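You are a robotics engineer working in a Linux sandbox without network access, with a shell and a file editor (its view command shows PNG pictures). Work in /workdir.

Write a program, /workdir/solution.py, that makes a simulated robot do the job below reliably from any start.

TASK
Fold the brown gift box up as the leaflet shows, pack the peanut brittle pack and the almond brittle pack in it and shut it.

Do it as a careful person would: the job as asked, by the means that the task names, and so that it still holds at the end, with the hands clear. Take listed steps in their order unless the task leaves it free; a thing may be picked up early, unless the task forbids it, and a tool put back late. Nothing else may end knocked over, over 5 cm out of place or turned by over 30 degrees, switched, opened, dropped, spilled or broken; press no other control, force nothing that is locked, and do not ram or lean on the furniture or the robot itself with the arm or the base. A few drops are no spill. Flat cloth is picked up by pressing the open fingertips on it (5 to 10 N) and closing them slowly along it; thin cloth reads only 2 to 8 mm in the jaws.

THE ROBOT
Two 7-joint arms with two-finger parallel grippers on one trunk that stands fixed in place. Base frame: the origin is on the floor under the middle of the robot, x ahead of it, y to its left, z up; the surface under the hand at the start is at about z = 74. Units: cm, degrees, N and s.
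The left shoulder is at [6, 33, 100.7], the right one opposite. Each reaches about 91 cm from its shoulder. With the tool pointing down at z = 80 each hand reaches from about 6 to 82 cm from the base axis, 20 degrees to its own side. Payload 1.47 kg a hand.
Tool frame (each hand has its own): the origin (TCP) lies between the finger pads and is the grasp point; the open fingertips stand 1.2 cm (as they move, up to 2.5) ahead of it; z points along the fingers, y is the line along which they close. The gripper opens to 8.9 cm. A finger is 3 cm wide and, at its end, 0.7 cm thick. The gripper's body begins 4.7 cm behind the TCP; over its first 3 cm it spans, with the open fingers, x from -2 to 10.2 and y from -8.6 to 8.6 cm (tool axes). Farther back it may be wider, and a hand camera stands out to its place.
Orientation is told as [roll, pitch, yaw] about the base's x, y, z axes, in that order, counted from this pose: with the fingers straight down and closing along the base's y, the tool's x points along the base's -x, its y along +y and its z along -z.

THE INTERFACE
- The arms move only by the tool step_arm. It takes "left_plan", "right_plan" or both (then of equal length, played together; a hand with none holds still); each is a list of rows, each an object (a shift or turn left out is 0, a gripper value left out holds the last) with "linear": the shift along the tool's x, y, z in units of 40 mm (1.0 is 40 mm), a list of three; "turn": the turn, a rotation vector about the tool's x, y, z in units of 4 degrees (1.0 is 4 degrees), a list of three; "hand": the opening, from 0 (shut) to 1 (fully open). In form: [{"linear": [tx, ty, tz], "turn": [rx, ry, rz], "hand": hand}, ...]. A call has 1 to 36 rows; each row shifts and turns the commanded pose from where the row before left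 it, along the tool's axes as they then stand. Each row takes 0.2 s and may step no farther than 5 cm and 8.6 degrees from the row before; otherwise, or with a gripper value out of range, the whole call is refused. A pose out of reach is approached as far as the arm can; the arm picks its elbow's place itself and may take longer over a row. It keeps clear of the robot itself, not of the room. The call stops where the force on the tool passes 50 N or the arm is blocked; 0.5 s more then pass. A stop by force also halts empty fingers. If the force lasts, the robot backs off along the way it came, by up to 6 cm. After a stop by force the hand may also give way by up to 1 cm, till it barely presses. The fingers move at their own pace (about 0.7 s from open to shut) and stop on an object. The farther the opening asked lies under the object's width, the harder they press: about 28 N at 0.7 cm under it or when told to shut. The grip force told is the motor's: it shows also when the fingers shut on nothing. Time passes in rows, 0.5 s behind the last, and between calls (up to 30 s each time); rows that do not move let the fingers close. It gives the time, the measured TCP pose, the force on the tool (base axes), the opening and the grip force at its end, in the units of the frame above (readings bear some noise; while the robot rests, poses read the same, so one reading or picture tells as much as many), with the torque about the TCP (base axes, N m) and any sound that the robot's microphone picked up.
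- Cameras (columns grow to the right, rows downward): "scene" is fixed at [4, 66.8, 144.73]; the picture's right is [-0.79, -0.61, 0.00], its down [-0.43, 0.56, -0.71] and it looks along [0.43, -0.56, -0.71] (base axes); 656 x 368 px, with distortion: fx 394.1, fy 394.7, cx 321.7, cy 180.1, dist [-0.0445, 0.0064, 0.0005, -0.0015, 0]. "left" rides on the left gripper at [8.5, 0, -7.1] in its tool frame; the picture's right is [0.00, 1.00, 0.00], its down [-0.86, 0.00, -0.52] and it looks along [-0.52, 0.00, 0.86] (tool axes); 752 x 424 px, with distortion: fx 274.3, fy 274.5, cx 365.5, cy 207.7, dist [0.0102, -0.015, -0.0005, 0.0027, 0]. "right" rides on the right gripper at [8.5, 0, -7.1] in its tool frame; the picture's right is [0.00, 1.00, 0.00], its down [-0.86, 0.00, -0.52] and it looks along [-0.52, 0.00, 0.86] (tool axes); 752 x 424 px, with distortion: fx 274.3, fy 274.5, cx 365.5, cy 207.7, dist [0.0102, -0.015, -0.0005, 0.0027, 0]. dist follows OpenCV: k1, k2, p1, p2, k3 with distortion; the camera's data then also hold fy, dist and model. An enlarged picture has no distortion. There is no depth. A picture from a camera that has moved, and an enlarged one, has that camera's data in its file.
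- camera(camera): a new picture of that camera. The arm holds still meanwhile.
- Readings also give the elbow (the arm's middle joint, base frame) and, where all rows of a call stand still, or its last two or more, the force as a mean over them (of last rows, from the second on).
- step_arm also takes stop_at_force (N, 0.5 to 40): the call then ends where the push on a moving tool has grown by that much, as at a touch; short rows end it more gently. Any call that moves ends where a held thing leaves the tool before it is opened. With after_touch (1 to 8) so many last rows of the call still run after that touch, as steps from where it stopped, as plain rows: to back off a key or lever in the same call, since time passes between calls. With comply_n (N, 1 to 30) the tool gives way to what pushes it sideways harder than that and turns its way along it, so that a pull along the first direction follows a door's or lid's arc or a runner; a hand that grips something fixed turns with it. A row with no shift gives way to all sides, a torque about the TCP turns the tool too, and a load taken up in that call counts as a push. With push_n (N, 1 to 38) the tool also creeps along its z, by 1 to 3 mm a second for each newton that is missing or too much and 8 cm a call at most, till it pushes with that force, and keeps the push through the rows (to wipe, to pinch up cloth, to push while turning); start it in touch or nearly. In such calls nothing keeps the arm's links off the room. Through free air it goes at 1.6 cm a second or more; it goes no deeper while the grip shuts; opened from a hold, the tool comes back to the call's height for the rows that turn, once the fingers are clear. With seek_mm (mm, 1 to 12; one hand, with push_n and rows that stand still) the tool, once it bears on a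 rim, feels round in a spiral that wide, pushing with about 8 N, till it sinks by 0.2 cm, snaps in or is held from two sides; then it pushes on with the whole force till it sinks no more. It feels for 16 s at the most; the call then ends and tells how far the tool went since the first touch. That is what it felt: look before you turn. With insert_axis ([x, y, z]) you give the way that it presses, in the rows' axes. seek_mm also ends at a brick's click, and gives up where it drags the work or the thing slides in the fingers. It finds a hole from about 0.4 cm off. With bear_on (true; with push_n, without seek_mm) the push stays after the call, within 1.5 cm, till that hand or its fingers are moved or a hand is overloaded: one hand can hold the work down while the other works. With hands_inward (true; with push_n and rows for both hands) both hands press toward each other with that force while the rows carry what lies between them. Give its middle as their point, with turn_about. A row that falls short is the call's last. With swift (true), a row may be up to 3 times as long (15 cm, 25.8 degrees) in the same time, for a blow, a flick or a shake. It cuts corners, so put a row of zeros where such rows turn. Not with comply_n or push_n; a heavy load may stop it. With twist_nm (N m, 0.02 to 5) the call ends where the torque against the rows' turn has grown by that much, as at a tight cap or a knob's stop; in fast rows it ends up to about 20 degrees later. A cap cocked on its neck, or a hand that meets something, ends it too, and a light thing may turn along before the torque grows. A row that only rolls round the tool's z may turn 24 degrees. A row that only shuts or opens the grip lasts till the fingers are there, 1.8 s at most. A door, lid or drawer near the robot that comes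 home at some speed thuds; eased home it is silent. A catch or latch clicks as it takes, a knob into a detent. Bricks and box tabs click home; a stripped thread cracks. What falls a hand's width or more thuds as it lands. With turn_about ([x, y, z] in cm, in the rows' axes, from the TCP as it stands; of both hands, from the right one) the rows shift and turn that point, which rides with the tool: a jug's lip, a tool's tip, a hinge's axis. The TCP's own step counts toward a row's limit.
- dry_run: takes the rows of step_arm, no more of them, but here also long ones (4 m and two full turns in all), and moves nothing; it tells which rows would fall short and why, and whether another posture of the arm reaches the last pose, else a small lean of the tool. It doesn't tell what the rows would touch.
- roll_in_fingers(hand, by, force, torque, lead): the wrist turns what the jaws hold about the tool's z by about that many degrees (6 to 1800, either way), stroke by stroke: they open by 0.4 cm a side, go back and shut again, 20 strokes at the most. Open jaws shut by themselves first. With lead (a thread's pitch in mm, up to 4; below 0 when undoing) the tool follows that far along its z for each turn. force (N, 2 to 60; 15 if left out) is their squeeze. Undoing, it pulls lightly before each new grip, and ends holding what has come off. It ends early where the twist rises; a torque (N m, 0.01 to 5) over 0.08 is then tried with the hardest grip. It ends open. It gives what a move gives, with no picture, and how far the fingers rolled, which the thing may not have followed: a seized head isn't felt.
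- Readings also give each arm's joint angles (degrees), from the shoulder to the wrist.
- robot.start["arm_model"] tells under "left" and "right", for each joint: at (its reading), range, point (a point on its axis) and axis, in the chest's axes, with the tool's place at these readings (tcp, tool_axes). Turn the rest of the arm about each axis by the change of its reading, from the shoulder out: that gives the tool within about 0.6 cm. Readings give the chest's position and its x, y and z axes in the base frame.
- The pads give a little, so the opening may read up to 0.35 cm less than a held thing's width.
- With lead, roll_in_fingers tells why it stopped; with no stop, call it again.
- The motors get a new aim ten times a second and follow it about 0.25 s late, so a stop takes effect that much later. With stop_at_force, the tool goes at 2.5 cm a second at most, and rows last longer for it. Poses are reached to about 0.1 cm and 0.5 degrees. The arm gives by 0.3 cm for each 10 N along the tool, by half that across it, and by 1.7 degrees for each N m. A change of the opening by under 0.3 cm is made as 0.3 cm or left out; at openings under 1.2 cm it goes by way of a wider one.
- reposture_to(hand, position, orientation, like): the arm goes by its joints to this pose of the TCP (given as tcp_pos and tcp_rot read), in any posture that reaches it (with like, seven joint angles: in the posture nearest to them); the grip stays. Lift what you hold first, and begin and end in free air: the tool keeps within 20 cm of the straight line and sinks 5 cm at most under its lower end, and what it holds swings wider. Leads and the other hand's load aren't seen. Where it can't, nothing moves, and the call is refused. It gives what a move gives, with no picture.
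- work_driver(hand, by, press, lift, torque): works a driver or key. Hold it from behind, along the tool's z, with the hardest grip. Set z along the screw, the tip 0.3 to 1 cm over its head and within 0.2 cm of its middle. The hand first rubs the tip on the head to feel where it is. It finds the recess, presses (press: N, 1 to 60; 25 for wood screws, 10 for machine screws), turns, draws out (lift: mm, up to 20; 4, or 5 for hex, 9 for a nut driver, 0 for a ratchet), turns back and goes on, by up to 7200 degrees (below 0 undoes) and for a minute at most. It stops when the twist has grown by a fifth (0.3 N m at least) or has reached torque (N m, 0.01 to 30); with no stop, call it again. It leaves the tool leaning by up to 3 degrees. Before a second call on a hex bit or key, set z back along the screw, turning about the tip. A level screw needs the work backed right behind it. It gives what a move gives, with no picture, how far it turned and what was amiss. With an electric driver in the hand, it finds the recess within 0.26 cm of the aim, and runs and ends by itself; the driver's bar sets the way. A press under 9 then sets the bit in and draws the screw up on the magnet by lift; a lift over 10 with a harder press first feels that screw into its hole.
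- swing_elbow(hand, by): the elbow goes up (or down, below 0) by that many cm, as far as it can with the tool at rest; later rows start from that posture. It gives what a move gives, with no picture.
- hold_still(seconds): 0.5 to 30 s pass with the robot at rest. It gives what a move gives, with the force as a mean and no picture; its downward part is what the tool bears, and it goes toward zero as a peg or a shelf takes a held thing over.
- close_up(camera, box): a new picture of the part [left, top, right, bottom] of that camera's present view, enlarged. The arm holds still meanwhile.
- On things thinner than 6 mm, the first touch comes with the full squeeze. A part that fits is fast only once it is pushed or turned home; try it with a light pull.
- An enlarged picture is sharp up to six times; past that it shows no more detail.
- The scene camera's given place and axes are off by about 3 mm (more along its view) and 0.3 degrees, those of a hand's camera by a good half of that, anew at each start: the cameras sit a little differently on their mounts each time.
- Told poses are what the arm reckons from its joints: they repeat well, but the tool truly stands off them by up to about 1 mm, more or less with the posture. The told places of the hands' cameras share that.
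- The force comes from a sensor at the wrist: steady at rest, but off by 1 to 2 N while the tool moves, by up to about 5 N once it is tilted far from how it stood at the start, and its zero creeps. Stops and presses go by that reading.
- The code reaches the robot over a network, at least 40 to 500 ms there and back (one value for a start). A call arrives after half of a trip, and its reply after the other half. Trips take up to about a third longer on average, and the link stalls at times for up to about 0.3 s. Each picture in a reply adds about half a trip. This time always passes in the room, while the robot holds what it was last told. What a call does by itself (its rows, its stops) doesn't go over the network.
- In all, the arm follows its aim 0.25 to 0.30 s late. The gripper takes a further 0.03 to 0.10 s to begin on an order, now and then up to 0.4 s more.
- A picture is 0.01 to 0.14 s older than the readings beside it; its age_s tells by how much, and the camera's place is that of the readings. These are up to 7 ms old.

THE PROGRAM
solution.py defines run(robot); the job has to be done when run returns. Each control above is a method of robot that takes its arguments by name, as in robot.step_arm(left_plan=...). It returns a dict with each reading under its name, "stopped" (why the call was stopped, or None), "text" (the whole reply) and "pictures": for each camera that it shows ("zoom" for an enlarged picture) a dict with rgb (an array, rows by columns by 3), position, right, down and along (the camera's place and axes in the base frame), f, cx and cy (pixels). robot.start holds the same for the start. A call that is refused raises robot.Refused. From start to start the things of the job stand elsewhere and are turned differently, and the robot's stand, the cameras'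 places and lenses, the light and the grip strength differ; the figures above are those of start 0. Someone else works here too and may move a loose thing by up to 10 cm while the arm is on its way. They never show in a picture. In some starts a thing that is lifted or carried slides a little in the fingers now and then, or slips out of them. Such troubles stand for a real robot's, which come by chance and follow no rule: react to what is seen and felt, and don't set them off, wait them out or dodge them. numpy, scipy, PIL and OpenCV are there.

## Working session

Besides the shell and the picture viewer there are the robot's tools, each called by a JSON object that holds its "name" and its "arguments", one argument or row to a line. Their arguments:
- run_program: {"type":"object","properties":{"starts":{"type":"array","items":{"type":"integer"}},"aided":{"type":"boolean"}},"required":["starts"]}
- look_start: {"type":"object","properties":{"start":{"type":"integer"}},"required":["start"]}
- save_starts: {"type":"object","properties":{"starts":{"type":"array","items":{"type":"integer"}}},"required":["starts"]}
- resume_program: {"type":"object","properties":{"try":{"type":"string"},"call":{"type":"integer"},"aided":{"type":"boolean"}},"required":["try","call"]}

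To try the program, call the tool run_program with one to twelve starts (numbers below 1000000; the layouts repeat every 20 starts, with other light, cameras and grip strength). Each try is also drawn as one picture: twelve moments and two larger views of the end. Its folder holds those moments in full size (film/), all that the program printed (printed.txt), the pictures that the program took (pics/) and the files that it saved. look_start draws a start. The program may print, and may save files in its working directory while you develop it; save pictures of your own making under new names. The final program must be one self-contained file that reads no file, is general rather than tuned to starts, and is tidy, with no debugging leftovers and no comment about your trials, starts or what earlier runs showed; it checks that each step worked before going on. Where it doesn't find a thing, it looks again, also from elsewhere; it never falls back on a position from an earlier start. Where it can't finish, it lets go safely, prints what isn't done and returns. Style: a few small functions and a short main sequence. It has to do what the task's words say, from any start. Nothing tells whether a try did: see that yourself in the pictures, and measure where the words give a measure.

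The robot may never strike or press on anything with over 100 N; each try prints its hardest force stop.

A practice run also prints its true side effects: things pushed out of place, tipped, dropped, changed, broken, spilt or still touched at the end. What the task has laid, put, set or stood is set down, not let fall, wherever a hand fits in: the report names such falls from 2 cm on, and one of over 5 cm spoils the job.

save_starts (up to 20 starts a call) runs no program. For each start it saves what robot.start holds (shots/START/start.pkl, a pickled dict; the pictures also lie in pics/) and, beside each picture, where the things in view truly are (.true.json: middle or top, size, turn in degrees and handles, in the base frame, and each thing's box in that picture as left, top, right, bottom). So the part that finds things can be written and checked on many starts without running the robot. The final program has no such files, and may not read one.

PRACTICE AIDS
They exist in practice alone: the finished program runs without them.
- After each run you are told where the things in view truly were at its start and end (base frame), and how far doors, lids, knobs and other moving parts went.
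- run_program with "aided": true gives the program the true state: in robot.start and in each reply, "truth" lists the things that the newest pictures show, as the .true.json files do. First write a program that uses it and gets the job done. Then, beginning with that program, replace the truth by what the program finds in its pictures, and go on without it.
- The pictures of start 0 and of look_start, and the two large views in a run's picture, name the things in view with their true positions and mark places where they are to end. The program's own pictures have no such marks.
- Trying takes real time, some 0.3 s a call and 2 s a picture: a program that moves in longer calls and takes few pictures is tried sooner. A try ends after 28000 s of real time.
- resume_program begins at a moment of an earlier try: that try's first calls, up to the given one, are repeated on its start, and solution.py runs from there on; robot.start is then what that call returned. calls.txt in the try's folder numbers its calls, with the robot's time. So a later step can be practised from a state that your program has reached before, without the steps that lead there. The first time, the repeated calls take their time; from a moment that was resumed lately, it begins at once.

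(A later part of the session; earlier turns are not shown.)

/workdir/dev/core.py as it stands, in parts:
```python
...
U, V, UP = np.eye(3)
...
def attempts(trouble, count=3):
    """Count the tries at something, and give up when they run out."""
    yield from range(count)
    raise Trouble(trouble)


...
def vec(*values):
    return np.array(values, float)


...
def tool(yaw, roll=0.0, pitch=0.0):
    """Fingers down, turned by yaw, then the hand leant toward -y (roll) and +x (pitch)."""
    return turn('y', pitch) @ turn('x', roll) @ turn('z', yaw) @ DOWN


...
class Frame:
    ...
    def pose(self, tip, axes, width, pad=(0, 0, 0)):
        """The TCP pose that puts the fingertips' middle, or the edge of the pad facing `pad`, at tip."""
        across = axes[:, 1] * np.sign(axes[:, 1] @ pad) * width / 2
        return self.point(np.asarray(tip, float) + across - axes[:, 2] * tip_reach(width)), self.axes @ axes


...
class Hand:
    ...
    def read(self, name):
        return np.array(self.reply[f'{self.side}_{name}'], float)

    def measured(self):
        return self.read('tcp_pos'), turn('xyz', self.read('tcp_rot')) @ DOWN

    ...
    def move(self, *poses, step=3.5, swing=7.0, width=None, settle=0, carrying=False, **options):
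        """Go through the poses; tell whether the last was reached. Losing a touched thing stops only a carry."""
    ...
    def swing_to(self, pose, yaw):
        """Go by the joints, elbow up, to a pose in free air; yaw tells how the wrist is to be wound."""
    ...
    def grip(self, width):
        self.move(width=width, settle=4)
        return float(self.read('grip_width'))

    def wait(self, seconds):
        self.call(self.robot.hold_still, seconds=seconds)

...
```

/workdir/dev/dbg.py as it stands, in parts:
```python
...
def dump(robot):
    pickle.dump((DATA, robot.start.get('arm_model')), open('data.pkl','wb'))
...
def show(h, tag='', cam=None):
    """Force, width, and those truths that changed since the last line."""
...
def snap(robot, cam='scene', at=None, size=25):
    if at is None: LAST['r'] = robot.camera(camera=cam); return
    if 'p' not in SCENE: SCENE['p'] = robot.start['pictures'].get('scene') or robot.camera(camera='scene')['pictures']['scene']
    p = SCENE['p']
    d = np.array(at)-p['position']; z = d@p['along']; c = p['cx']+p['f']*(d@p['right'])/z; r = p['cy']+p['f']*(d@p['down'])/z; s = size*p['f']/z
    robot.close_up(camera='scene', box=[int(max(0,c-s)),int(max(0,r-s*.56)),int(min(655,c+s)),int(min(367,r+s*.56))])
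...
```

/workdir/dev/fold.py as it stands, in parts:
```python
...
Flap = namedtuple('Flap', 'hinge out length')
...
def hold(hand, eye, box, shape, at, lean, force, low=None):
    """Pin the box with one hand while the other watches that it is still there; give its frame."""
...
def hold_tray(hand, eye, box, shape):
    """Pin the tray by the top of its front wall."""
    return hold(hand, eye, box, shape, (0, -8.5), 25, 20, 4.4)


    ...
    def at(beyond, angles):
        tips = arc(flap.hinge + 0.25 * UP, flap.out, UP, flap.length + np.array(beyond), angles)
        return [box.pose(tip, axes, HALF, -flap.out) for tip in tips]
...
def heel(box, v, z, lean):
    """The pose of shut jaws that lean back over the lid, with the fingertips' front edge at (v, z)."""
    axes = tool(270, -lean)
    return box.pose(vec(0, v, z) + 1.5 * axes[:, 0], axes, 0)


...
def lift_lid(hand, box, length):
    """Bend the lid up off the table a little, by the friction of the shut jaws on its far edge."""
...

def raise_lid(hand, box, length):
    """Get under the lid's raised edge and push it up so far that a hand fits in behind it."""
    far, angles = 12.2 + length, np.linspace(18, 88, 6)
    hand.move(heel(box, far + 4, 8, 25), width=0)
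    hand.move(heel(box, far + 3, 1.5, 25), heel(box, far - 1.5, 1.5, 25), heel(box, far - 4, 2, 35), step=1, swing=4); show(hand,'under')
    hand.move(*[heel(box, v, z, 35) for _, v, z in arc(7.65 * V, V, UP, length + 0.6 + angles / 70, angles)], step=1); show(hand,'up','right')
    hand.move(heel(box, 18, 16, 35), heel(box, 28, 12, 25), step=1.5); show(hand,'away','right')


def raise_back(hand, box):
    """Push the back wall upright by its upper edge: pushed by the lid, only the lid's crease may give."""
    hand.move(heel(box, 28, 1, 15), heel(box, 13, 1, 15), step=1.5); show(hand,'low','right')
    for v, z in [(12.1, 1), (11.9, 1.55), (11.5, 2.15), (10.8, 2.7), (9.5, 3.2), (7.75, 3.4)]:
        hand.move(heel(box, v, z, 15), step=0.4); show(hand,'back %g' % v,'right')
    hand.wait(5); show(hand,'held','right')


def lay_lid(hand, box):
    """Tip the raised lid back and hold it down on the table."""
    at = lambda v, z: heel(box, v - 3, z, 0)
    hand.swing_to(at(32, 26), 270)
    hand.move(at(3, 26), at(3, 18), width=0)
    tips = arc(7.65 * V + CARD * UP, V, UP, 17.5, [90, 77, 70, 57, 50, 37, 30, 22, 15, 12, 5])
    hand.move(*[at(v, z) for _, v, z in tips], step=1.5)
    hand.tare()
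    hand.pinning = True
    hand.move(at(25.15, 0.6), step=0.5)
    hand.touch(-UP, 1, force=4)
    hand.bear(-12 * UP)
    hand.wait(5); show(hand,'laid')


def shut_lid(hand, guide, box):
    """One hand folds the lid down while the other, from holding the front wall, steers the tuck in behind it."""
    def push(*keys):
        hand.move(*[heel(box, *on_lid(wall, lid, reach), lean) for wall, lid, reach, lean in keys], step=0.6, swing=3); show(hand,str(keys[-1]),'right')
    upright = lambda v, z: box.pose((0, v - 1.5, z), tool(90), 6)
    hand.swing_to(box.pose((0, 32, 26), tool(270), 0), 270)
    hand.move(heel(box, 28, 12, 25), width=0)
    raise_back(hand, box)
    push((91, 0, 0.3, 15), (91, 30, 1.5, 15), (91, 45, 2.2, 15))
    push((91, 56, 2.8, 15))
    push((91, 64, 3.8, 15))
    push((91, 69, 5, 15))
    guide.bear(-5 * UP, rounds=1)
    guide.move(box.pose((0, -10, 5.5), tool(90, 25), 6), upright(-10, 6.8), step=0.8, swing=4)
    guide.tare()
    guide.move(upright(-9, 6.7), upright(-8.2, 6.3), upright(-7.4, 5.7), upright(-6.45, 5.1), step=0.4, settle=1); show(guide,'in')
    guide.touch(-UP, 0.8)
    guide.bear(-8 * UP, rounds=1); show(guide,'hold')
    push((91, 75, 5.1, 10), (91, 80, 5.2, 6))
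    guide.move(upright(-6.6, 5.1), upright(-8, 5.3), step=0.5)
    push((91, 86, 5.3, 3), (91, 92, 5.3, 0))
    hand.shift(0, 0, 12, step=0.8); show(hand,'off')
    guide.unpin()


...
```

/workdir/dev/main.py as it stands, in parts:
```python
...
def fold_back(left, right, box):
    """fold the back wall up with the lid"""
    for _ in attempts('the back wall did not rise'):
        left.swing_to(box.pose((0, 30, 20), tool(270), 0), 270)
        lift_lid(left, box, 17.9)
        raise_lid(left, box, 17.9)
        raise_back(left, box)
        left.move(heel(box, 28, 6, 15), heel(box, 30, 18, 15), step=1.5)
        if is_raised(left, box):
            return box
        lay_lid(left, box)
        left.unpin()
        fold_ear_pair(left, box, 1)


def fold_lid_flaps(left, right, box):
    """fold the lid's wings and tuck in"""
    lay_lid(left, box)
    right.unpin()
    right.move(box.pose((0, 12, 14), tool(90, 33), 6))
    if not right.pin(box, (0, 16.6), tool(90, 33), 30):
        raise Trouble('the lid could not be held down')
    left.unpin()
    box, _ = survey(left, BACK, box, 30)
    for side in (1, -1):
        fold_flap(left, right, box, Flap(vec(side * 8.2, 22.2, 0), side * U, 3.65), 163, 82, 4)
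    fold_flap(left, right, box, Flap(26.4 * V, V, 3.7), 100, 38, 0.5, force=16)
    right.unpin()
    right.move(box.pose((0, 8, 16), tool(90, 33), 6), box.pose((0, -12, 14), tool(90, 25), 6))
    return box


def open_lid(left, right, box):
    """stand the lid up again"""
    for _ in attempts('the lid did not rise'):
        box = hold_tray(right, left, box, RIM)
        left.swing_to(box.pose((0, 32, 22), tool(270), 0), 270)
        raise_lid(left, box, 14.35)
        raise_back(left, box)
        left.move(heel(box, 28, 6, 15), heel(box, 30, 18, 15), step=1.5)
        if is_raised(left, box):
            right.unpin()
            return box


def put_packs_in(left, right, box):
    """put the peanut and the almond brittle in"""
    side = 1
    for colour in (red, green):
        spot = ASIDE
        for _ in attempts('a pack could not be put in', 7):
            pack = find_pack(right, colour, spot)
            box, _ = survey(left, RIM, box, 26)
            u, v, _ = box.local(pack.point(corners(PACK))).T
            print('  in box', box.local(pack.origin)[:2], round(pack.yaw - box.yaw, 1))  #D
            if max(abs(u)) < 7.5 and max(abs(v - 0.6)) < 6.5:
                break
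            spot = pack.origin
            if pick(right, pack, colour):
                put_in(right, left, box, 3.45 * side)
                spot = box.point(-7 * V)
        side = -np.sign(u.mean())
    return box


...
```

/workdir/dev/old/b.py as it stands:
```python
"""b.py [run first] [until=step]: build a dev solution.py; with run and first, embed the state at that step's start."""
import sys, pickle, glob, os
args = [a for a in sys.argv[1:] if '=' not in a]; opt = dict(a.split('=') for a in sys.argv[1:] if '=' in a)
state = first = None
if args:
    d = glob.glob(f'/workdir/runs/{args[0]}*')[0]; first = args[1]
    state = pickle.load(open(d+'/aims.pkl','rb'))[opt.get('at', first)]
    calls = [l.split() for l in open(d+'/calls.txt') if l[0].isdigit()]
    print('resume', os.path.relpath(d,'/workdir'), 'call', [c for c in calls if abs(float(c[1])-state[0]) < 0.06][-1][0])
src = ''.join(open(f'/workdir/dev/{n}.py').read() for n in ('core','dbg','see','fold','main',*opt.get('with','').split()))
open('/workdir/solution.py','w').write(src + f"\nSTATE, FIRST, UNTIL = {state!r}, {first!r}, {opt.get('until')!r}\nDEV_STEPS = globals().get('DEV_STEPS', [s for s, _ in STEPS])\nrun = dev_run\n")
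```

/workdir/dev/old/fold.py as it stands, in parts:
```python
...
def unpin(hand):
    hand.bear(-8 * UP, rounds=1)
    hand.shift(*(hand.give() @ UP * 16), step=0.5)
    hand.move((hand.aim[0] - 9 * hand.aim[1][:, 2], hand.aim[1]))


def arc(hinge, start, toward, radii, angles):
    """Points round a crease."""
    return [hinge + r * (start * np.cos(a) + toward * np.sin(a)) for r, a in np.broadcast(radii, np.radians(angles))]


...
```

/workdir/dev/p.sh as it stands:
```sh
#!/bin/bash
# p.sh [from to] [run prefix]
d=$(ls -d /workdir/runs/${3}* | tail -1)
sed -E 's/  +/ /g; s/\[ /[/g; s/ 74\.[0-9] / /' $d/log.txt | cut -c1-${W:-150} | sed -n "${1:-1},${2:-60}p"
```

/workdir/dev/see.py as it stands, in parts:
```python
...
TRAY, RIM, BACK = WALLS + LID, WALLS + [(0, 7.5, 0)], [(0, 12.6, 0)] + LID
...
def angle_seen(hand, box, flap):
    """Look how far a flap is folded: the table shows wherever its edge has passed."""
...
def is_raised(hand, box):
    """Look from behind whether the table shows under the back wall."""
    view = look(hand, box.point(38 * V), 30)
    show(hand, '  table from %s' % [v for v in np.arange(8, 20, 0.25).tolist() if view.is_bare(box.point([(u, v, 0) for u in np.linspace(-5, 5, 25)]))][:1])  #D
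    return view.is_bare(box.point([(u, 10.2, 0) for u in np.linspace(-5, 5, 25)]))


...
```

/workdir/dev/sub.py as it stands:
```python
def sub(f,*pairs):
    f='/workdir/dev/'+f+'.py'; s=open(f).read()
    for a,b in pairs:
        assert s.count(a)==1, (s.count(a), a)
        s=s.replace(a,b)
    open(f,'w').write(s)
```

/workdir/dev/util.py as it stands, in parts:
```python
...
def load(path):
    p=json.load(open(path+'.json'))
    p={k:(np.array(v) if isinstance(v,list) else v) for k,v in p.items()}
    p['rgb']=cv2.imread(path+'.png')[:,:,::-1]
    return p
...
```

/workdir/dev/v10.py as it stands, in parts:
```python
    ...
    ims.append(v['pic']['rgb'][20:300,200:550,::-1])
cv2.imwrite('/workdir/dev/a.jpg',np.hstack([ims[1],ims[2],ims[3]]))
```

```bash
cd /workdir; dev/p.sh 1 45
```

```text
== slide_tray 438 [47.7 18.4 4.9] T None 
pinch r -1 -3 2 w1.0 | A=45.4,-24.2,75.7,146 FW=90 IW=90 LBE=81 LFE=90 LS=89 P=53.2,-29.4,75.7,146 RBE=83 RFE=90 RS=89 WT=91 box=47.8,18.3,4
slid r 0 0 0 w1.0 | box=46.1,11.5,0
 refit [0.11 0.25] 0.1 0.91
 refit [-0. -0.07] 0.0 0.75
 refit [0. -0.02] 0.1 0.78
pinned r 1 1 29 w6.3 | FW=89 WT=90
== fold_back 476 [46.1 11.6 0.2] T 46.1,11.5,0 A=45.4,-24.2,75.7,146 FW=89 IW=90 LBE=81 LFE=90 LS=89 P=53.2,-29.4,75.7,146 RBE=83 RFE=90 RS=89 WT=90
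bend10 l 1 7 1 w0.0 | BW=4 L=5 box=46,11.5,0
bend20 l 0 9 2 w0.0 | BW=6 L=12 LF=1
bend30 l 0 9 4 w0.0 | BW=1 L=28 LF=3
bend40 l -1 8 5 w0.0 | BW=0 L=39 box=46.1,11.5,0
lifted -0.50 l 0 0 0 w0.0 | L=9 LF=1
under l 0 0 0 w0.0 | BW=1 L=18
up l 0 1 0 w0.0 | BW=22 L=78 LF=2
away l 0 0 0 w0.0 | BW=4 L=36 LF=1
low l -3 8 33 w0.0 | BW=0 L=77
back 12.1 l -1 8 23 w0.0 | L=81
back 11.9 l 2 10 9 w0.0 | L=82
back 11.5 l 5 15 3 w0.0 | BW=2 L=81 box=46,11.4,1
back 10.8 l 2 20 4 w0.0 | BW=9 L=74 box=46,11.2,1
back 9.5 l 1 29 7 w0.0 | BW=17 L=66 box=46.1,10.5,0
back 7.75 l 1 7 0 w0.0 | BW=16 box=45.7,7.2,0
held l 1 4 0 w0.0 | box=45.6,7.1,-1
 !! 551.6 left stopped in row 19 (left hand): the force on the tool passed its limit []
 !! 555.1 left stopped (right hand): the force on the tool passed its limit at 55 N ( []
 table from [] l 0 0 0 w0.0 | BW=0 IW=92 L=22 LF=29 WT=87 box=43.5,12.7,0
laid l 0 1 11 w0.0 | L=6 box=43.5,12.7,0,5
ear held l 0 0 0 w1.9 | BW=-2 L=13 RBE=86 box=41.9,9.8,-10
ear rest l 0 0 0 w5.8 | box=40.9,10.6,-6
ear held l 0 0 0 w1.9 | L=14 LBE=95 box=42.2,7.7,3
ear rest l 0 0 0 w5.8 | LBE=90
 ears out [-1]
ear held l 0 0 0 w1.9 | LBE=94 box=42.3,7.6,3
ear rest l 0 0 0 w5.8 | LBE=90
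 ears out [-1]
ear held l 0 0 0 w1.9 | L=12 LBE=93 box=42.4,7.5,3
ear rest l 0 0 0 w5.8 | LBE=90
 ears out [-1]
Traceback (most recent call last):
 File "solution.py", line 312, in dev_run
 mark(L, R, box, step.__name__); box = step(L, R, box)
 ~~~~^^^^^^^^^^^
 File "solution.py", line 952, in fold_back
 fold_ear_pair(left, box, 1)
```

View /workdir/runs/079_start0/film.png

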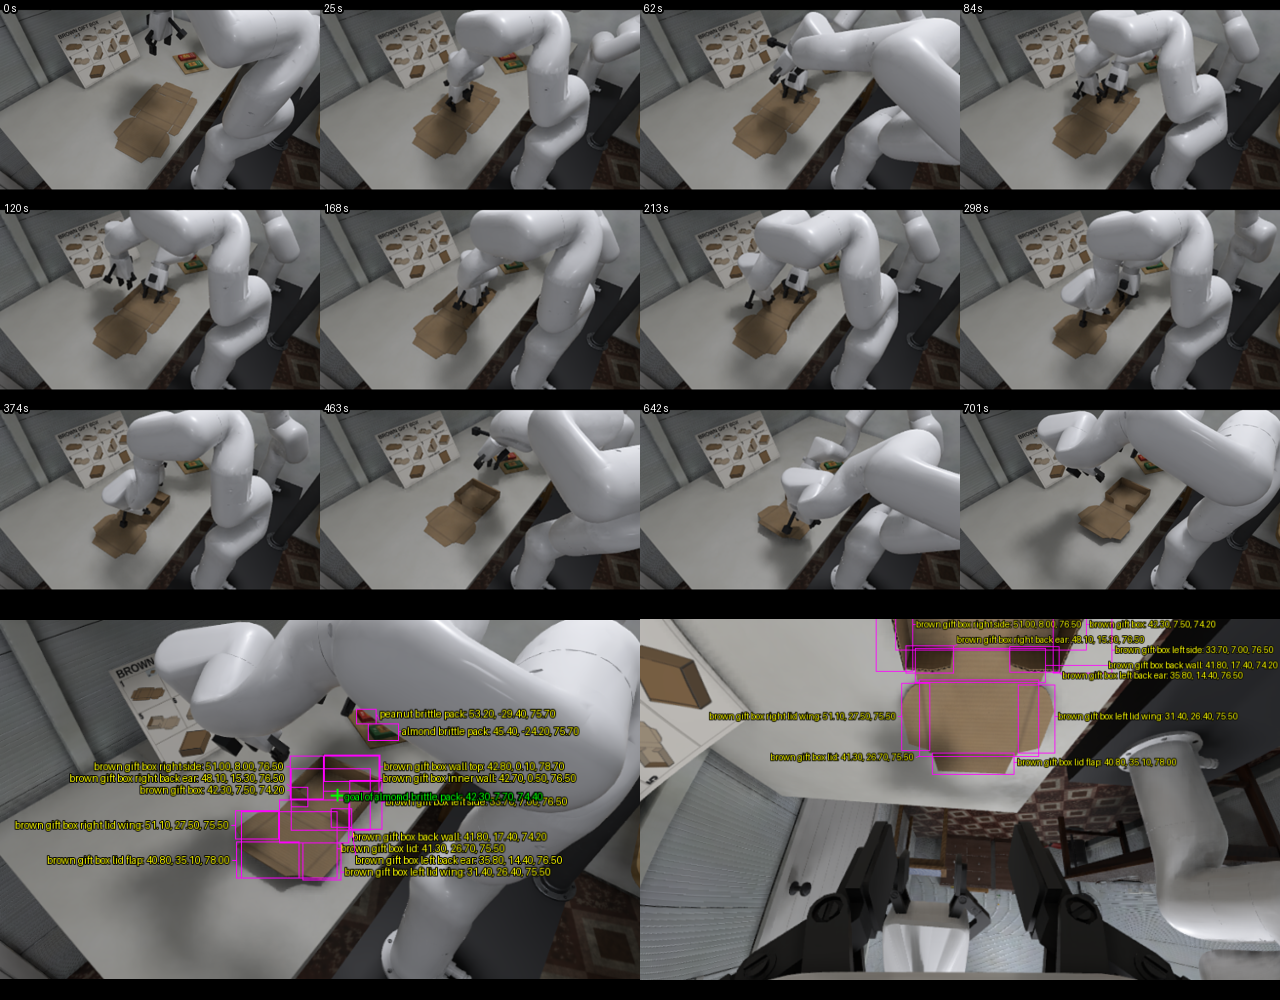

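```bash
cd /workdir; cat > dev/e5.py <<'E'

def profile(left, right, box):
    robot = left.robot
    cam = robot.start['pictures']['scene']
    tcp = vec(48, -8, 92)
    y = tcp + vec(0, 0, 8) - cam['position']; y /= np.linalg.norm(y)
    z = -UP - y * (-UP @ y); z /= np.linalg.norm(z)
    left.move((vec(25, 45, 104), left.aim[1]))
    for sgn in (1,):
        axes = np.c_[np.cross(sgn * y, z), sgn * y, z]
        right.swing_to((tcp, axes), -130)
        right.grip(0)
        snap(robot, 'scene', tcp - 9 * z, 30)
        pickle.dump((right.measured(),), open('pose.pkl', 'wb'))
DEV_STEPS = [profile]
E
python3 dev/b.py with=e5
```

```text
(no output)
```

{"name": "run_program", "arguments": {
  "starts": [0],
  "aided": true
}}

```text
start 0: the program ran to its end; ended at 10 s after 5 calls; force stops 0; side effects: none; picture: runs/080_start0/film.png
truly, at the start (base frame, cm): brown gift box middle [40.0, 13.7, 74.1], turned 7.0 degrees; peanut brittle pack middle [53.2, -29.4, 75.7], turned 146.0 degrees; brown gift box inside top [39.9, 13.8, 74.3], turned 7.0 degrees; almond brittle pack middle [45.4, -24.2, 75.7], turned 146.0 degrees; brown gift box right side middle [50.8, 15.1, 74.1], turned to 0.0 degrees (shut 90.0, open 0.0); brittle board middle [49.3, -26.8, 74.4], turned 146.0 degrees; brown gift box front wall middle [41.2, 3.8, 74.1], turned to -0.0 degrees (shut 90.0, open 0.0); brown gift box right front ear middle [52.1, 5.0, 74.1], turned to -0.0 degrees (shut 90.0, open 0.0); brown gift box wall top middle [41.6, 1.3, 74.1], turned to -0.0 degrees (shut 90.0, open 0.0); brown gift box inner wall middle [41.9, -1.3, 74.1], turned to 0.0 degrees (shut 90.0, open 0.0); brown gift box back wall middle [38.7, 23.5, 74.1], turned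 to -0.0 degrees (shut 90.0, open 0.0); brown gift box right back ear middle [49.5, 24.8, 74.1], turned to 0.0 degrees (shut 90.0, open 0.0); brown gift box left side middle [29.1, 12.3, 74.1], turned to 0.0 degrees (shut 90.0, open 0.0); brown gift box left front ear middle [30.5, 2.2, 74.1], turned to -0.0 degrees (shut 90.0, open 0.0); brown gift box left back ear middle [27.9, 22.1, 74.1], turned to 0.0 degrees (shut 90.0, open 0.0); brown gift box lid middle [37.5, 32.8, 74.1], turned to 0.0 degrees (shut 90.0, open 0.0)
truly, at the end (base frame, cm): brown gift box middle [40.0, 13.7, 74.1], turned 7.0 degrees; peanut brittle pack middle [53.2, -29.4, 75.7], turned 146.0 degrees; brown gift box inside top [39.9, 13.8, 74.3], turned 7.0 degrees; almond brittle pack middle [45.4, -24.2, 75.7], turned 146.0 degrees; brown gift box inner wall middle [41.9, -1.3, 74.1], turned to 0.0 degrees (shut 90.0, open 0.0); brown gift box wall top middle [41.6, 1.3, 74.1], turned to -0.0 degrees (shut 90.0, open 0.0); brown gift box right front ear middle [52.1, 5.0, 74.1], turned to -0.0 degrees (shut 90.0, open 0.0); brown gift box front wall middle [41.2, 3.8, 74.1], turned to -0.0 degrees (shut 90.0, open 0.0); brittle board middle [49.3, -26.8, 74.4], turned 146.0 degrees; brown gift box left front ear middle [30.5, 2.2, 74.1], turned to -0.0 degrees (shut 90.0, open 0.0); brown gift box right side middle [50.8, 15.1, 74.1], turned to 0.0 degrees (shut 90.0, open 0.0); brown gift box lid flap middle [36.3, 41.7, 74.1], turned to 0.0 degrees (shut 90.0, open 0.0); brown gift box left lid wing middle [27.6, 31.8, 74.1], turned to 0.0 degrees (shut 90.0, open 0.0); brown gift box left side middle [29.1, 12.3, 74.1], turned to 0.0 degrees (shut 90.0, open 0.0); brown gift box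 lid middle [37.5, 32.8, 74.1], turned to 0.0 degrees (shut 90.0, open 0.0); brown gift box back wall middle [38.7, 23.5, 74.1], turned to -0.0 degrees (shut 90.0, open 0.0)
truly, parts that move: brown gift box right side turns from 90 (shut) to 0 (open) degrees: 0 at the start, 0 to 0 on the way, 0 at the end; brown gift box front wall turns from 90 (shut) to 0 (open) degrees: -0 at the start, -0 to -0 on the way, -0 at the end; brown gift box right front ear turns from 90 (shut) to 0 (open) degrees: -0 at the start, -0 to -0 on the way, -0 at the end; brown gift box wall top turns from 90 (shut) to 0 (open) degrees: -0 at the start, -0 to -0 on the way, -0 at the end; brown gift box inner wall turns from 90 (shut) to 0 (open) degrees: 0 at the start, 0 to 0 on the way, 0 at the end; brown gift box back wall turns from 90 (shut) to 0 (open) degrees: -0 at the start, -0 to -0 on the way, -0 at the end; brown gift box right back ear turns from 90 (shut) to 0 (open) degrees: 0 at the start, 0 to 0 on the way, 0 at the end; brown gift box left side turns from 90 (shut) to 0 (open) degrees: 0 at the start, 0 to 0 on the way, 0 at the end
```

```bash
cd /workdir; ls runs/080*/pics; cat runs/080*/log.txt; cat runs/080*/pics/*zoom*.json | head -30
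```

```text
000_left.json
000_left.png
000_right.json
000_right.png
000_scene.json
000_scene.png
006_zoom.json
006_zoom.png
== profile 0 None T None 
== end 10 None T None 
{"position": [4.0, 66.8, 144.73], "right": [-0.7903, -0.6128, 0.0], "down": [-0.4344, 0.5602, -0.7054], "along": [0.4322, -0.5574, -0.7088], "f": 1024.8, "cx": 201.0, "cy": 509.7, "age_s": 0.06}
```

```bash
cd /workdir; python3 - <<'E'
import json,pickle,cv2,numpy as np
c=json.load(open('runs/080_start0/pics/006_zoom.json')); im=cv2.imread('runs/080_start0/pics/006_zoom.png')
(p,A),=pickle.load(open('runs/080_start0/pose.pkl','rb'))
S=25
xs,zs=np.meshgrid(np.arange(-14,16,1/S),np.arange(-28,4,1/S))
P=p+xs[...,None]*A[:,0]+zs[...,None]*A[:,2]-c['position']
d=P@c['along']; col=c['cx']+c['f']*(P@c['right'])/d; row=c['cy']+c['f']*(P@c['down'])/d
o=cv2.remap(im,col.astype('f'),row.astype('f'),cv2.INTER_CUBIC)
o=np.uint8(np.clip((o/255.)**.7*300,0,255))
for x in range(-14,16,2): cv2.line(o,(int((x+14)*S),0),(int((x+14)*S),o.shape[0]),(0,200,255) if x==0 else (255,200,100),1); cv2.putText(o,str(x),(int((x+14)*S)+2,12),0,.4,(0,0,255))
for z in range(-28,4,2): cv2.line(o,(0,int((z+28)*S)),(o.shape[1],int((z+28)*S)),(255,200,100),1); cv2.putText(o,str(z),(2,int((z+28)*S)-2),0,.4,(0,0,255))
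cv2.imwrite('dev/a.jpg',o)
E
```

```text
(no output)
```

View /workdir/dev/a.jpg

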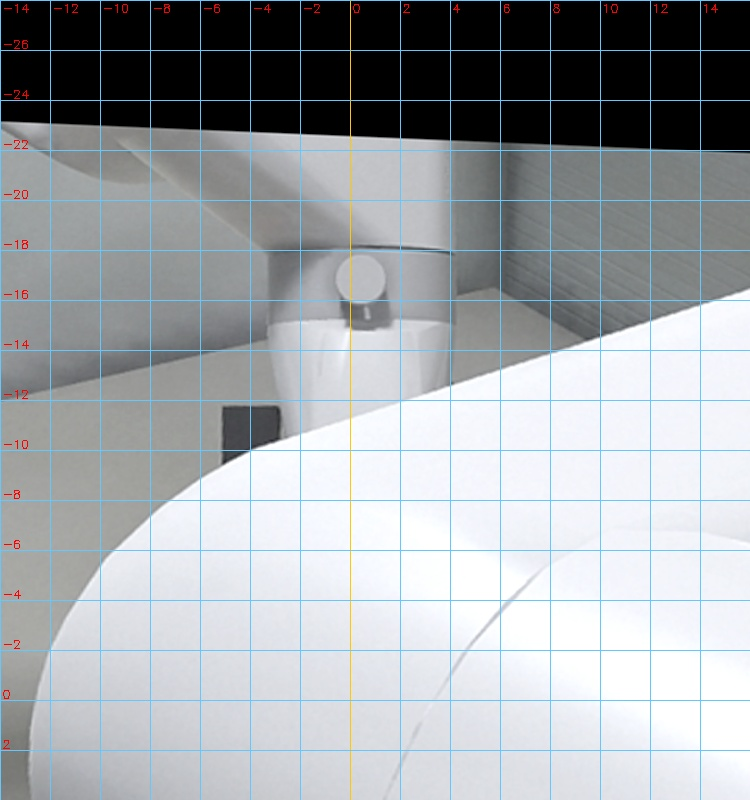

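```bash
cd /workdir; sed -i 's/tcp = vec(48, -8, 92)/tcp = vec(56, -6, 86)/; /left.move((vec(25/d' dev/e5.py; sed -i 's/    for sgn in (1,):/    left.swing_to(((vec(25, 8, 100)), left.aim[1]), 0)\n    for sgn in (1,):/' dev/e5.py; python3 dev/b.py with=e5
```

```text
(no output)
```

{"name": "run_program", "arguments": {
  "starts": [0],
  "aided": true
}}

```text
start 0: the program ran to its end; ended at 10 s after 6 calls; force stops 0; side effects: none; picture: runs/081_start0/film.png
truly, at the start (base frame, cm): brown gift box middle [40.0, 13.7, 74.1], turned 7.0 degrees; peanut brittle pack middle [53.2, -29.4, 75.7], turned 146.0 degrees; brown gift box inside top [39.9, 13.8, 74.3], turned 7.0 degrees; almond brittle pack middle [45.4, -24.2, 75.7], turned 146.0 degrees; brown gift box right side middle [50.8, 15.1, 74.1], turned to 0.0 degrees (shut 90.0, open 0.0); brittle board middle [49.3, -26.8, 74.4], turned 146.0 degrees; brown gift box front wall middle [41.2, 3.8, 74.1], turned to -0.0 degrees (shut 90.0, open 0.0); brown gift box right front ear middle [52.1, 5.0, 74.1], turned to -0.0 degrees (shut 90.0, open 0.0); brown gift box wall top middle [41.6, 1.3, 74.1], turned to -0.0 degrees (shut 90.0, open 0.0); brown gift box inner wall middle [41.9, -1.3, 74.1], turned to 0.0 degrees (shut 90.0, open 0.0); brown gift box back wall middle [38.7, 23.5, 74.1], turned to -0.0 degrees (shut 90.0, open 0.0); brown gift box right back ear middle [49.5, 24.8, 74.1], turned to 0.0 degrees (shut 90.0, open 0.0); brown gift box left side middle [29.1, 12.3, 74.1], turned to 0.0 degrees (shut 90.0, open 0.0); brown gift box left front ear middle [30.5, 2.2, 74.1], turned to -0.0 degrees (shut 90.0, open 0.0); brown gift box left back ear middle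 [27.9, 22.1, 74.1], turned to 0.0 degrees (shut 90.0, open 0.0); brown gift box lid middle [37.5, 32.8, 74.1], turned to 0.0 degrees (shut 90.0, open 0.0)
truly, at the end (base frame, cm): brown gift box middle [40.0, 13.7, 74.1], turned 7.0 degrees; peanut brittle pack middle [53.2, -29.4, 75.7], turned 146.0 degrees; brown gift box inside top [39.9, 13.8, 74.3], turned 7.0 degrees; almond brittle pack middle [45.4, -24.2, 75.7], turned 146.0 degrees; brown gift box right front ear middle [52.1, 5.0, 74.1], turned to -0.0 degrees (shut 90.0, open 0.0); brown gift box inner wall middle [41.9, -1.3, 74.1], turned to 0.0 degrees (shut 90.0, open 0.0); brown gift box wall top middle [41.6, 1.3, 74.1], turned to -0.0 degrees (shut 90.0, open 0.0); brown gift box front wall middle [41.2, 3.8, 74.1], turned to -0.0 degrees (shut 90.0, open 0.0); brown gift box right side middle [50.8, 15.1, 74.1], turned to 0.0 degrees (shut 90.0, open 0.0); brittle board middle [49.3, -26.8, 74.4], turned 146.0 degrees; brown gift box left side middle [29.1, 12.3, 74.1], turned to 0.0 degrees (shut 90.0, open 0.0); brown gift box left front ear middle [30.5, 2.2, 74.1], turned to -0.0 degrees (shut 90.0, open 0.0); brown gift box left back ear middle [27.9, 22.1, 74.1], turned to 0.0 degrees (shut 90.0, open 0.0); brown gift box back wall middle [38.7, 23.5, 74.1], turned to -0.0 degrees (shut 90.0, open 0.0); brown gift box right back ear middle [49.5, 24.8, 74.1], turned to 0.0 degrees (shut 90.0, open 0.0); brown gift box left lid wing middle [27.6, 31.8, 74.1], turned to 0.0 degrees (shut 90.0, open 0.0)
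truly, parts that move: brown gift box right side turns from 90 (shut) to 0 (open) degrees: 0 at the start, 0 to 0 on the way, 0 at the end; brown gift box front wall turns from 90 (shut) to 0 (open) degrees: -0 at the start, -0 to -0 on the way, -0 at the end; brown gift box right front ear turns from 90 (shut) to 0 (open) degrees: -0 at the start, -0 to -0 on the way, -0 at the end; brown gift box wall top turns from 90 (shut) to 0 (open) degrees: -0 at the start, -0 to -0 on the way, -0 at the end; brown gift box inner wall turns from 90 (shut) to 0 (open) degrees: 0 at the start, 0 to 0 on the way, 0 at the end; brown gift box back wall turns from 90 (shut) to 0 (open) degrees: -0 at the start, -0 to -0 on the way, -0 at the end; brown gift box right back ear turns from 90 (shut) to 0 (open) degrees: 0 at the start, 0 to 0 on the way, 0 at the end; brown gift box left side turns from 90 (shut) to 0 (open) degrees: 0 at the start, 0 to 0 on the way, 0 at the end
```

```bash
cd /workdir; python3 - <<'E'
import json,pickle,cv2,numpy as np,glob
f=glob.glob('runs/081_start0/pics/*zoom.json')[0]
c=json.load(open(f)); im=cv2.imread(f.replace('json','png'))
(p,A),=pickle.load(open('runs/081_start0/pose.pkl','rb'))
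S=25
xs,zs=np.meshgrid(np.arange(-14,16,1/S),np.arange(-28,4,1/S))
P=p+xs[...,None]*A[:,0]+zs[...,None]*A[:,2]-c['position']
d=P@c['along']; col=c['cx']+c['f']*(P@c['right'])/d; row=c['cy']+c['f']*(P@c['down'])/d
o=cv2.remap(im,col.astype('f'),row.astype('f'),cv2.INTER_CUBIC)
o=np.uint8(np.clip((o/255.)**.7*300,0,255))
for x in range(-14,16,2): cv2.line(o,(int((x+14)*S),0),(int((x+14)*S),o.shape[0]),(0,200,255) if x==0 else (255,200,100),1); cv2.putText(o,str(x),(int((x+14)*S)+2,12),0,.4,(0,0,255))
for z in range(-28,4,2): cv2.line(o,(0,int((z+28)*S)),(o.shape[1],int((z+28)*S)),(255,200,100),1); cv2.putText(o,str(z),(2,int((z+28)*S)-2),0,.4,(0,0,255))
cv2.imwrite('dev/a.jpg',o)
E
```

```text
(no output)
```

View /workdir/dev/a.jpg

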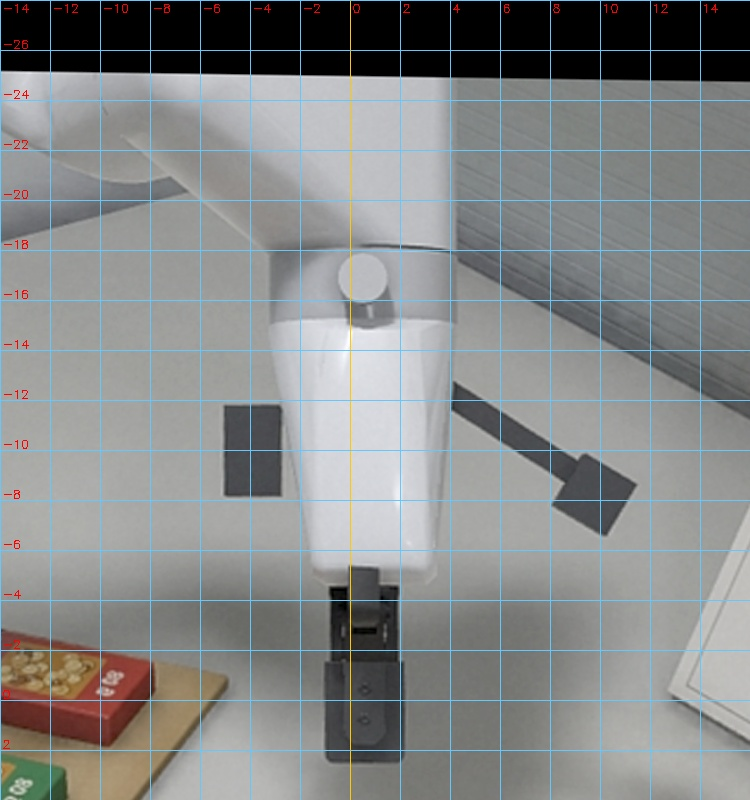

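```bash
cd /workdir; python3 - <<'E'
exec(open('/workdir/dev/sub.py').read())
s=open('/workdir/dev/fold.py').read()
old=s[s.index('def raise_lid('):s.index('def lay_lid(')]
new='''def raise_lid(hand, box, length, flat):
    """Get under the lid's edge and push it over, so that it stays up too high to catch on a hand behind it."""
    far, angles = 12.2 + length, np.linspace(18, 115, 7)
    for attempt in attempts('the lid did not rise'):
        hand.swing_to(box.pose((0, 32, 22), tool(270), 0), 270)
        if flat or attempt:
            lift_lid(hand, box, length)
        hand.move(heel(box, far + 4, 8, 25), width=0)
        hand.move(heel(box, far + 3, 1.5, 25), heel(box, far - 1.5, 1.5, 25), heel(box, far - 4, 2, 35), step=1, swing=4); show(hand,'under')
        hand.move(*[heel(box, v, z, 35) for _, v, z in arc(7.65 * V, V, UP, length + 0.6 + angles / 70, angles)], step=1)
        hand.wait(3); show(hand,'up','right')
        hand.move(heel(box, 8, length, 35), heel(box, 18, length - 2, 35), heel(box, 28, 12, 35), step=1.5); show(hand,'away','right')
        if angle_seen(hand, box, Flap(12.2 * V, V, length)) > 42:
            return


def raise_back(hand, box):
    """Push the back wall upright by its upper edge: if the lid is pushed, its own crease gives instead."""
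    hand.swing_to(heel(box, 32, 20, 0), 270)
    hand.move(heel(box, 28, 8, 27), heel(box, 28, 1.5, 27), width=0)
    hand.move(heel(box, 13, 1.5, 27), step=1.2); show(hand,'low','right')
    for v, z in [(12.15, 1.5), (11.75, 2.2), (11, 2.85), (9.5, 3.25), (7.75, 3.4)]:
        hand.move(heel(box, v, z, 27), step=0.4); show(hand,'back %g' % v,'right')
    hand.wait(5); show(hand,'held','right')


'''
sub('fold',(old,new),
 ("hand.move(at(3, 26), at(3, 18), width=0)","hand.move(at(2, 26), at(2, 18), width=0)"),
 ('''    hand.swing_to(box.pose((0, 32, 26), tool(270), 0), 270)
    hand.move(heel(box, 28, 12, 25), width=0)
    raise_back''','''    raise_back'''),
 ("push((91, 0, 0.3, 15), (91, 30, 1.5, 15), (91, 45, 2.2, 15))","push((91, 0, 0.3, 20), (91, 30, 1.5, 15), (91, 45, 2.2, 15))"))
s=open('/workdir/dev/main.py').read()
sub('main',(s[s.index("    for _ in attempts('the back wall did not rise')"):s.index("def fold_lid_flaps")],
"""    raise_lid(left, box, 17.9, flat=True)
    for _ in attempts('the back wall did not rise'):
        raise_back(left, box)
        left.move(heel(box, 28, 3.4, 27), heel(box, 30, 18, 15), step=1.5); show(left,'rest','right')
        if is_raised(left, box):
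            return box
        box = hold(right, left, box, RIM, (0, -1.5), 32, 30)


"""),
(s[s.index("    for _ in attempts('the lid did not rise')"):s.index("def put_packs_in")],
"""    box = hold_tray(right, left, box, RIM)
    raise_lid(left, box, 14.35, flat=False)
    right.unpin()
    return box


"""))
E
python3 dev/b.py 079_start0 fold_back && python3 dev/smoke.py | tail -3
```

```text
resume runs/079_start0 call 252
smoke: calls 390 time 468.0
```

{"name": "resume_program", "arguments": {
  "try": "runs/079_start0",
  "call": 252,
  "aided": true
}}

```text
start 0: the program ran to its end; ended at 707 s after 120 calls; force stops 0; side effects: none; picture: runs/082_start0/film.png
truly, at the start (base frame, cm): brown gift box middle [40.0, 13.7, 74.1], turned 7.0 degrees; peanut brittle pack middle [53.2, -29.4, 75.7], turned 146.0 degrees; brown gift box inside top [39.9, 13.8, 74.3], turned 7.0 degrees; almond brittle pack middle [45.4, -24.2, 75.7], turned 146.0 degrees; brown gift box right side middle [50.8, 15.1, 74.1], turned to 0.0 degrees (shut 90.0, open 0.0); brittle board middle [49.3, -26.8, 74.4], turned 146.0 degrees; brown gift box front wall middle [41.2, 3.8, 74.1], turned to -0.0 degrees (shut 90.0, open 0.0); brown gift box right front ear middle [52.1, 5.0, 74.1], turned to -0.0 degrees (shut 90.0, open 0.0); brown gift box wall top middle [41.6, 1.3, 74.1], turned to -0.0 degrees (shut 90.0, open 0.0); brown gift box inner wall middle [41.9, -1.3, 74.1], turned to 0.0 degrees (shut 90.0, open 0.0); brown gift box back wall middle [38.7, 23.5, 74.1], turned to -0.0 degrees (shut 90.0, open 0.0); brown gift box right back ear middle [49.5, 24.8, 74.1], turned to 0.0 degrees (shut 90.0, open 0.0); brown gift box left side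 middle [29.1, 12.3, 74.1], turned to 0.0 degrees (shut 90.0, open 0.0); brown gift box left front ear middle [30.5, 2.2, 74.1], turned to -0.0 degrees (shut 90.0, open 0.0); brown gift box left back ear middle [27.9, 22.1, 74.1], turned to 0.0 degrees (shut 90.0, open 0.0); brown gift box lid middle [37.5, 32.8, 74.1], turned to 0.0 degrees (shut 90.0, open 0.0)
truly, at the end (base frame, cm): brown gift box middle [46.2, 11.6, 74.1], turned 1.0 degrees; brown gift box inside top [46.2, 11.8, 74.3], turned 1.0 degrees; brown gift box lid flap middle [46.0, 36.0, 85.0], turned to 0.9 degrees (shut 90.0, open 0.0); brown gift box wall top middle [46.2, 4.3, 78.7], turned to 89.4 degrees (shut 90.0, open 0.0); brown gift box inner wall middle [46.2, 4.7, 76.4], turned to 89.7 degrees (shut 90.0, open 0.0); brown gift box front wall middle [46.2, 3.9, 76.4], turned to 89.3 degrees (shut 90.0, open 0.0); brown gift box right side middle [54.9, 11.7, 76.4], turned to 89.3 degrees (shut 90.0, open 0.0); brown gift box left side middle [37.5, 11.5, 76.4], turned to 89.1 degrees (shut 90.0, open 0.0); brown gift box lid middle [46.0, 29.2, 79.2], turned to 35.5 degrees (shut 90.0, open 0.0); brown gift box right back ear middle [52.3, 19.3, 76.4], turned to 83.3 degrees (shut 90.0, open 0.0); brown gift box left back ear middle [39.9, 19.3, 76.4], turned to 81.2 degrees (shut 90.0, open 0.0); brown gift box right lid wing middle [55.9, 29.5, 79.3], turned to 0.0 degrees (shut 90.0, open 0.0); brown gift box left lid wing middle [36.1, 29.4, 79.3], turned to 0.0 degrees (shut 90.0, open 0.0); brown gift box back wall middle [46.1, 21.5, 74.3], turned to 4.8 degrees (shut 90.0, open 0.0)
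truly, parts that move: brown gift box right side turns from 90 (shut) to 0 (open) degrees: 0 at the start, 0 to 89.3 on the way, 89.3 at the end; brown gift box front wall turns from 90 (shut) to 0 (open) degrees: -0 at the start, -0 to 89.9 on the way, 89.3 at the end; brown gift box right front ear turns from 90 (shut) to 0 (open) degrees: -0 at the start, -0 to 89.6 on the way, 89.6 at the end; brown gift box wall top turns from 90 (shut) to 0 (open) degrees: -0 at the start, -0 to 90.9 on the way, 89.4 at the end; brown gift box inner wall turns from 90 (shut) to 0 (open) degrees: 0 at the start, 0 to 89.7 on the way, 89.7 at the end; brown gift box back wall turns from 90 (shut) to 0 (open) degrees: -0 at the start, -0 to 21.3 on the way, 4.8 at the end; brown gift box right back ear turns from 90 (shut) to 0 (open) degrees: 0 at the start, 0 to 83.3 on the way, 83.3 at the end; brown gift box left side turns from 90 (shut) to 0 (open) degrees: 0 at the start, 0 to 89.3 on the way, 89.1 at the end
FAILED fold_back Trouble('the lid did not rise')
```

```bash
cd /workdir; W=130 dev/p.sh 1 110 | grep -vE "refit|bend|pack|in box|near"
```

```text
== fold_back 476 [46.1 11.6 0.2] T None 
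lifted -0.50 l 0 0 0 w0.0 | L=9 LF=1
under l -1 1 0 w0.0 | BW=1 L=18
up l 0 0 0 w0.0 | BW=6 L=42
away l 0 0 0 w0.0 | L=34
 angle seen 39 l 0 0 -1 w0.0 | 
lifted -1.70 l 0 0 0 w0.0 | 
under l -1 0 0 w0.0 | 
up l 0 0 0 w0.0 | BW=6 L=46
away l 0 0 0 w0.0 | BW=5 L=34
 angle seen 38 l 0 0 0 w0.0 | 
lifted -1.70 l 0 0 0 w0.0 | 
under l 0 -1 0 w0.0 | 
up l -1 0 0 w0.0 | L=49
away l 0 0 0 w0.0 | BW=5 L=35
 angle seen 38 l 0 -1 0 w0.0 | 
Traceback (most recent call last):
 File "solution.py", line 312, in dev_run
 mark(L, R, box, step.__name__); box = step(L, R, box)
 ~~~~^^^^^^^^^^^
 File "solution.py", line 949, in fold_back
 raise_lid(left, box, 17.9, flat=True)
 ~~~~~~~~~^^^^^^^^^^^^^^^^^^^^^^^^^^^^
 File "solution.py", line 765, in raise_lid
 for attempt in attempts('the lid did not rise'):
 ~~~~~~~~^^^^^^^^^^^^^^^^^^^^^^^^
 File "solution.py", line 27, in attempts
 raise Trouble(trouble)
<run_path>.Trouble: the lid did not rise
```

```bash
cd /workdir; python3 - <<'E'
exec(open('/workdir/dev/sub.py').read())
sub('fold',("    far, angles = 12.2 + length, np.linspace(18, 115, 7)\n","    far, tips = 12.2 + length, arc(vec(0, 12.2, 0.5), V, UP, length - 3.5, range(20, 126, 15))\n"),
("for _, v, z in arc(7.65 * V, V, UP, length + 0.6 + angles / 70, angles)], step=1)","for _, v, z in tips], step=1)"),
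("        hand.move(heel(box, 8, length, 35), heel(box, 18, length - 2, 35), heel(box, 28, 12, 35), step=1.5)","        hand.move(heel(box, 28, 11, 35), step=1.5)"))
E
python3 dev/b.py 079_start0 fold_back && python3 dev/smoke.py | tail -3
```

```text
resume runs/079_start0 call 252
smoke: calls 389 time 462.5
```

{"name": "resume_program", "arguments": {
  "try": "runs/079_start0",
  "call": 252,
  "aided": true
}}

```text
start 0: the program ran to its end; ended at 600 s after 76 calls; force stops 0; side effects: none; picture: runs/083_start0/film.png
truly, at the start (base frame, cm): brown gift box middle [40.0, 13.7, 74.1], turned 7.0 degrees; peanut brittle pack middle [53.2, -29.4, 75.7], turned 146.0 degrees; brown gift box inside top [39.9, 13.8, 74.3], turned 7.0 degrees; almond brittle pack middle [45.4, -24.2, 75.7], turned 146.0 degrees; brown gift box right side middle [50.8, 15.1, 74.1], turned to 0.0 degrees (shut 90.0, open 0.0); brittle board middle [49.3, -26.8, 74.4], turned 146.0 degrees; brown gift box front wall middle [41.2, 3.8, 74.1], turned to -0.0 degrees (shut 90.0, open 0.0); brown gift box right front ear middle [52.1, 5.0, 74.1], turned to -0.0 degrees (shut 90.0, open 0.0); brown gift box wall top middle [41.6, 1.3, 74.1], turned to -0.0 degrees (shut 90.0, open 0.0); brown gift box inner wall middle [41.9, -1.3, 74.1], turned to 0.0 degrees (shut 90.0, open 0.0); brown gift box back wall middle [38.7, 23.5, 74.1], turned to -0.0 degrees (shut 90.0, open 0.0); brown gift box right back ear middle [49.5, 24.8, 74.1], turned to 0.0 degrees (shut 90.0, open 0.0); brown gift box left side middle [29.1, 12.3, 74.1], turned to 0.0 degrees (shut 90.0, open 0.0); brown gift box left front ear middle [30.5, 2.2, 74.1], turned to -0.0 degrees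 (shut 90.0, open 0.0); brown gift box left back ear middle [27.9, 22.1, 74.1], turned to 0.0 degrees (shut 90.0, open 0.0); brown gift box lid middle [37.5, 32.8, 74.1], turned to 0.0 degrees (shut 90.0, open 0.0)
truly, at the end (base frame, cm): brown gift box middle [46.1, 11.6, 74.1], turned 0.0 degrees; peanut brittle pack middle [53.2, -29.4, 75.7], turned 146.0 degrees; brown gift box inside top [46.1, 11.7, 74.3], turned 0.0 degrees; almond brittle pack middle [45.4, -24.2, 75.7], turned 146.0 degrees; brown gift box lid flap middle [46.0, 27.6, 90.0], turned to 1.3 degrees (shut 90.0, open 0.0); brown gift box wall top middle [46.1, 4.2, 78.7], turned to 89.5 degrees (shut 90.0, open 0.0); brown gift box lid middle [46.0, 25.4, 81.3], turned to 73.1 degrees (shut 90.0, open 0.0); brown gift box inner wall middle [46.1, 4.6, 76.4], turned to 89.6 degrees (shut 90.0, open 0.0); brown gift box left lid wing middle [36.1, 25.5, 81.6], turned to -0.3 degrees (shut 90.0, open 0.0); brown gift box right side middle [54.8, 11.6, 76.4], turned to 89.3 degrees (shut 90.0, open 0.0); brown gift box left side middle [37.4, 11.5, 76.4], turned to 89.3 degrees (shut 90.0, open 0.0); brown gift box left back ear middle [39.9, 18.9, 76.4], turned to 89.8 degrees (shut 90.0, open 0.0); brown gift box right back ear middle [52.2, 18.9, 76.4], turned to 89.5 degrees (shut 90.0, open 0.0); brown gift box right lid wing middle [55.9, 25.6, 81.6], turned to -0.3 degrees (shut 90.0, open 0.0); brown gift box back wall middle [46.1, 21.5, 74.3], turned to 2.8 degrees (shut 90.0, open 0.0); brittle board middle [49.3, -26.8, 74.4], turned 146.0 degrees
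truly, parts that move: brown gift box right side turns from 90 (shut) to 0 (open) degrees: 0 at the start, 0 to 89.3 on the way, 89.3 at the end; brown gift box front wall turns from 90 (shut) to 0 (open) degrees: -0 at the start, -0 to 89.3 on the way, 89.3 at the end; brown gift box right front ear turns from 90 (shut) to 0 (open) degrees: -0 at the start, -0 to -0 on the way, -0 at the end; brown gift box wall top turns from 90 (shut) to 0 (open) degrees: -0 at the start, -0 to 89.5 on the way, 89.5 at the end; brown gift box inner wall turns from 90 (shut) to 0 (open) degrees: 0 at the start, 0 to 89.6 on the way, 89.6 at the end; brown gift box back wall turns from 90 (shut) to 0 (open) degrees: -0 at the start, -0 to 16.6 on the way, 2.8 at the end; brown gift box right back ear turns from 90 (shut) to 0 (open) degrees: 0 at the start, 0 to 89.8 on the way, 89.5 at the end; brown gift box left side turns from 90 (shut) to 0 (open) degrees: 0 at the start, 0 to 89.3 on the way, 89.3 at the end
FAILED fold_back Trouble('the box could not be held down')
```

```bash
cd /workdir; W=130 dev/p.sh 1 110 | grep -vE "refit|bend|pack|in box|near"
```

```text
== fold_back 476 [46.1 11.6 0.2] T None 
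lifted -0.50 l 0 0 0 w0.0 | L=9 LF=1
under l -1 1 0 w0.0 | BW=1 L=18
up l 0 1 0 w0.0 | BW=11 L=114
away l 0 0 0 w0.0 | BW=2 L=60
 angle seen 62 l 0 0 0 w0.0 | 
low l 0 0 0 w0.0 | BW=3 L=78
back 12.15 l -1 3 1 w0.0 | L=81
back 11.75 l 0 4 -1 w0.0 | BW=12 L=84
back 11 l 0 5 0 w0.0 | BW=17 L=103
back 9.5 l 0 3 1 w0.0 | BW=12 L=126
back 7.75 l -2 15 6 w0.0 | BW=11 L=130 LBE=90 RBE=90
held l -2 14 7 w0.0 | BW=12 box=46.1,11.4,0
rest l 0 1 0 w0.0 | BW=3 L=74
 table from [12.75] l 0 0 0 w0.0 | 
 search [53.62 34.88] -30.7 0.45 0.19
 search [52.23 34.8 ] 3.8 0.46 0.03
Traceback (most recent call last):
 File "solution.py", line 312, in dev_run
 mark(L, R, box, step.__name__); box = step(L, R, box)
 ~~~~^^^^^^^^^^^
 File "solution.py", line 955, in fold_back
 box = hold(right, left, box, RIM, (0, -1.5), 32, 30)
 File "solution.py", line 556, in hold
 for _ in attempts('the box could not be held down'):
 ~~~~~~~~^^^^^^^^^^^^^^^^^^^^^^^^^^^^^^^^^^
 File "solution.py", line 27, in attempts
 raise Trouble(trouble)
<run_path>.Trouble: the box could not be held down
```

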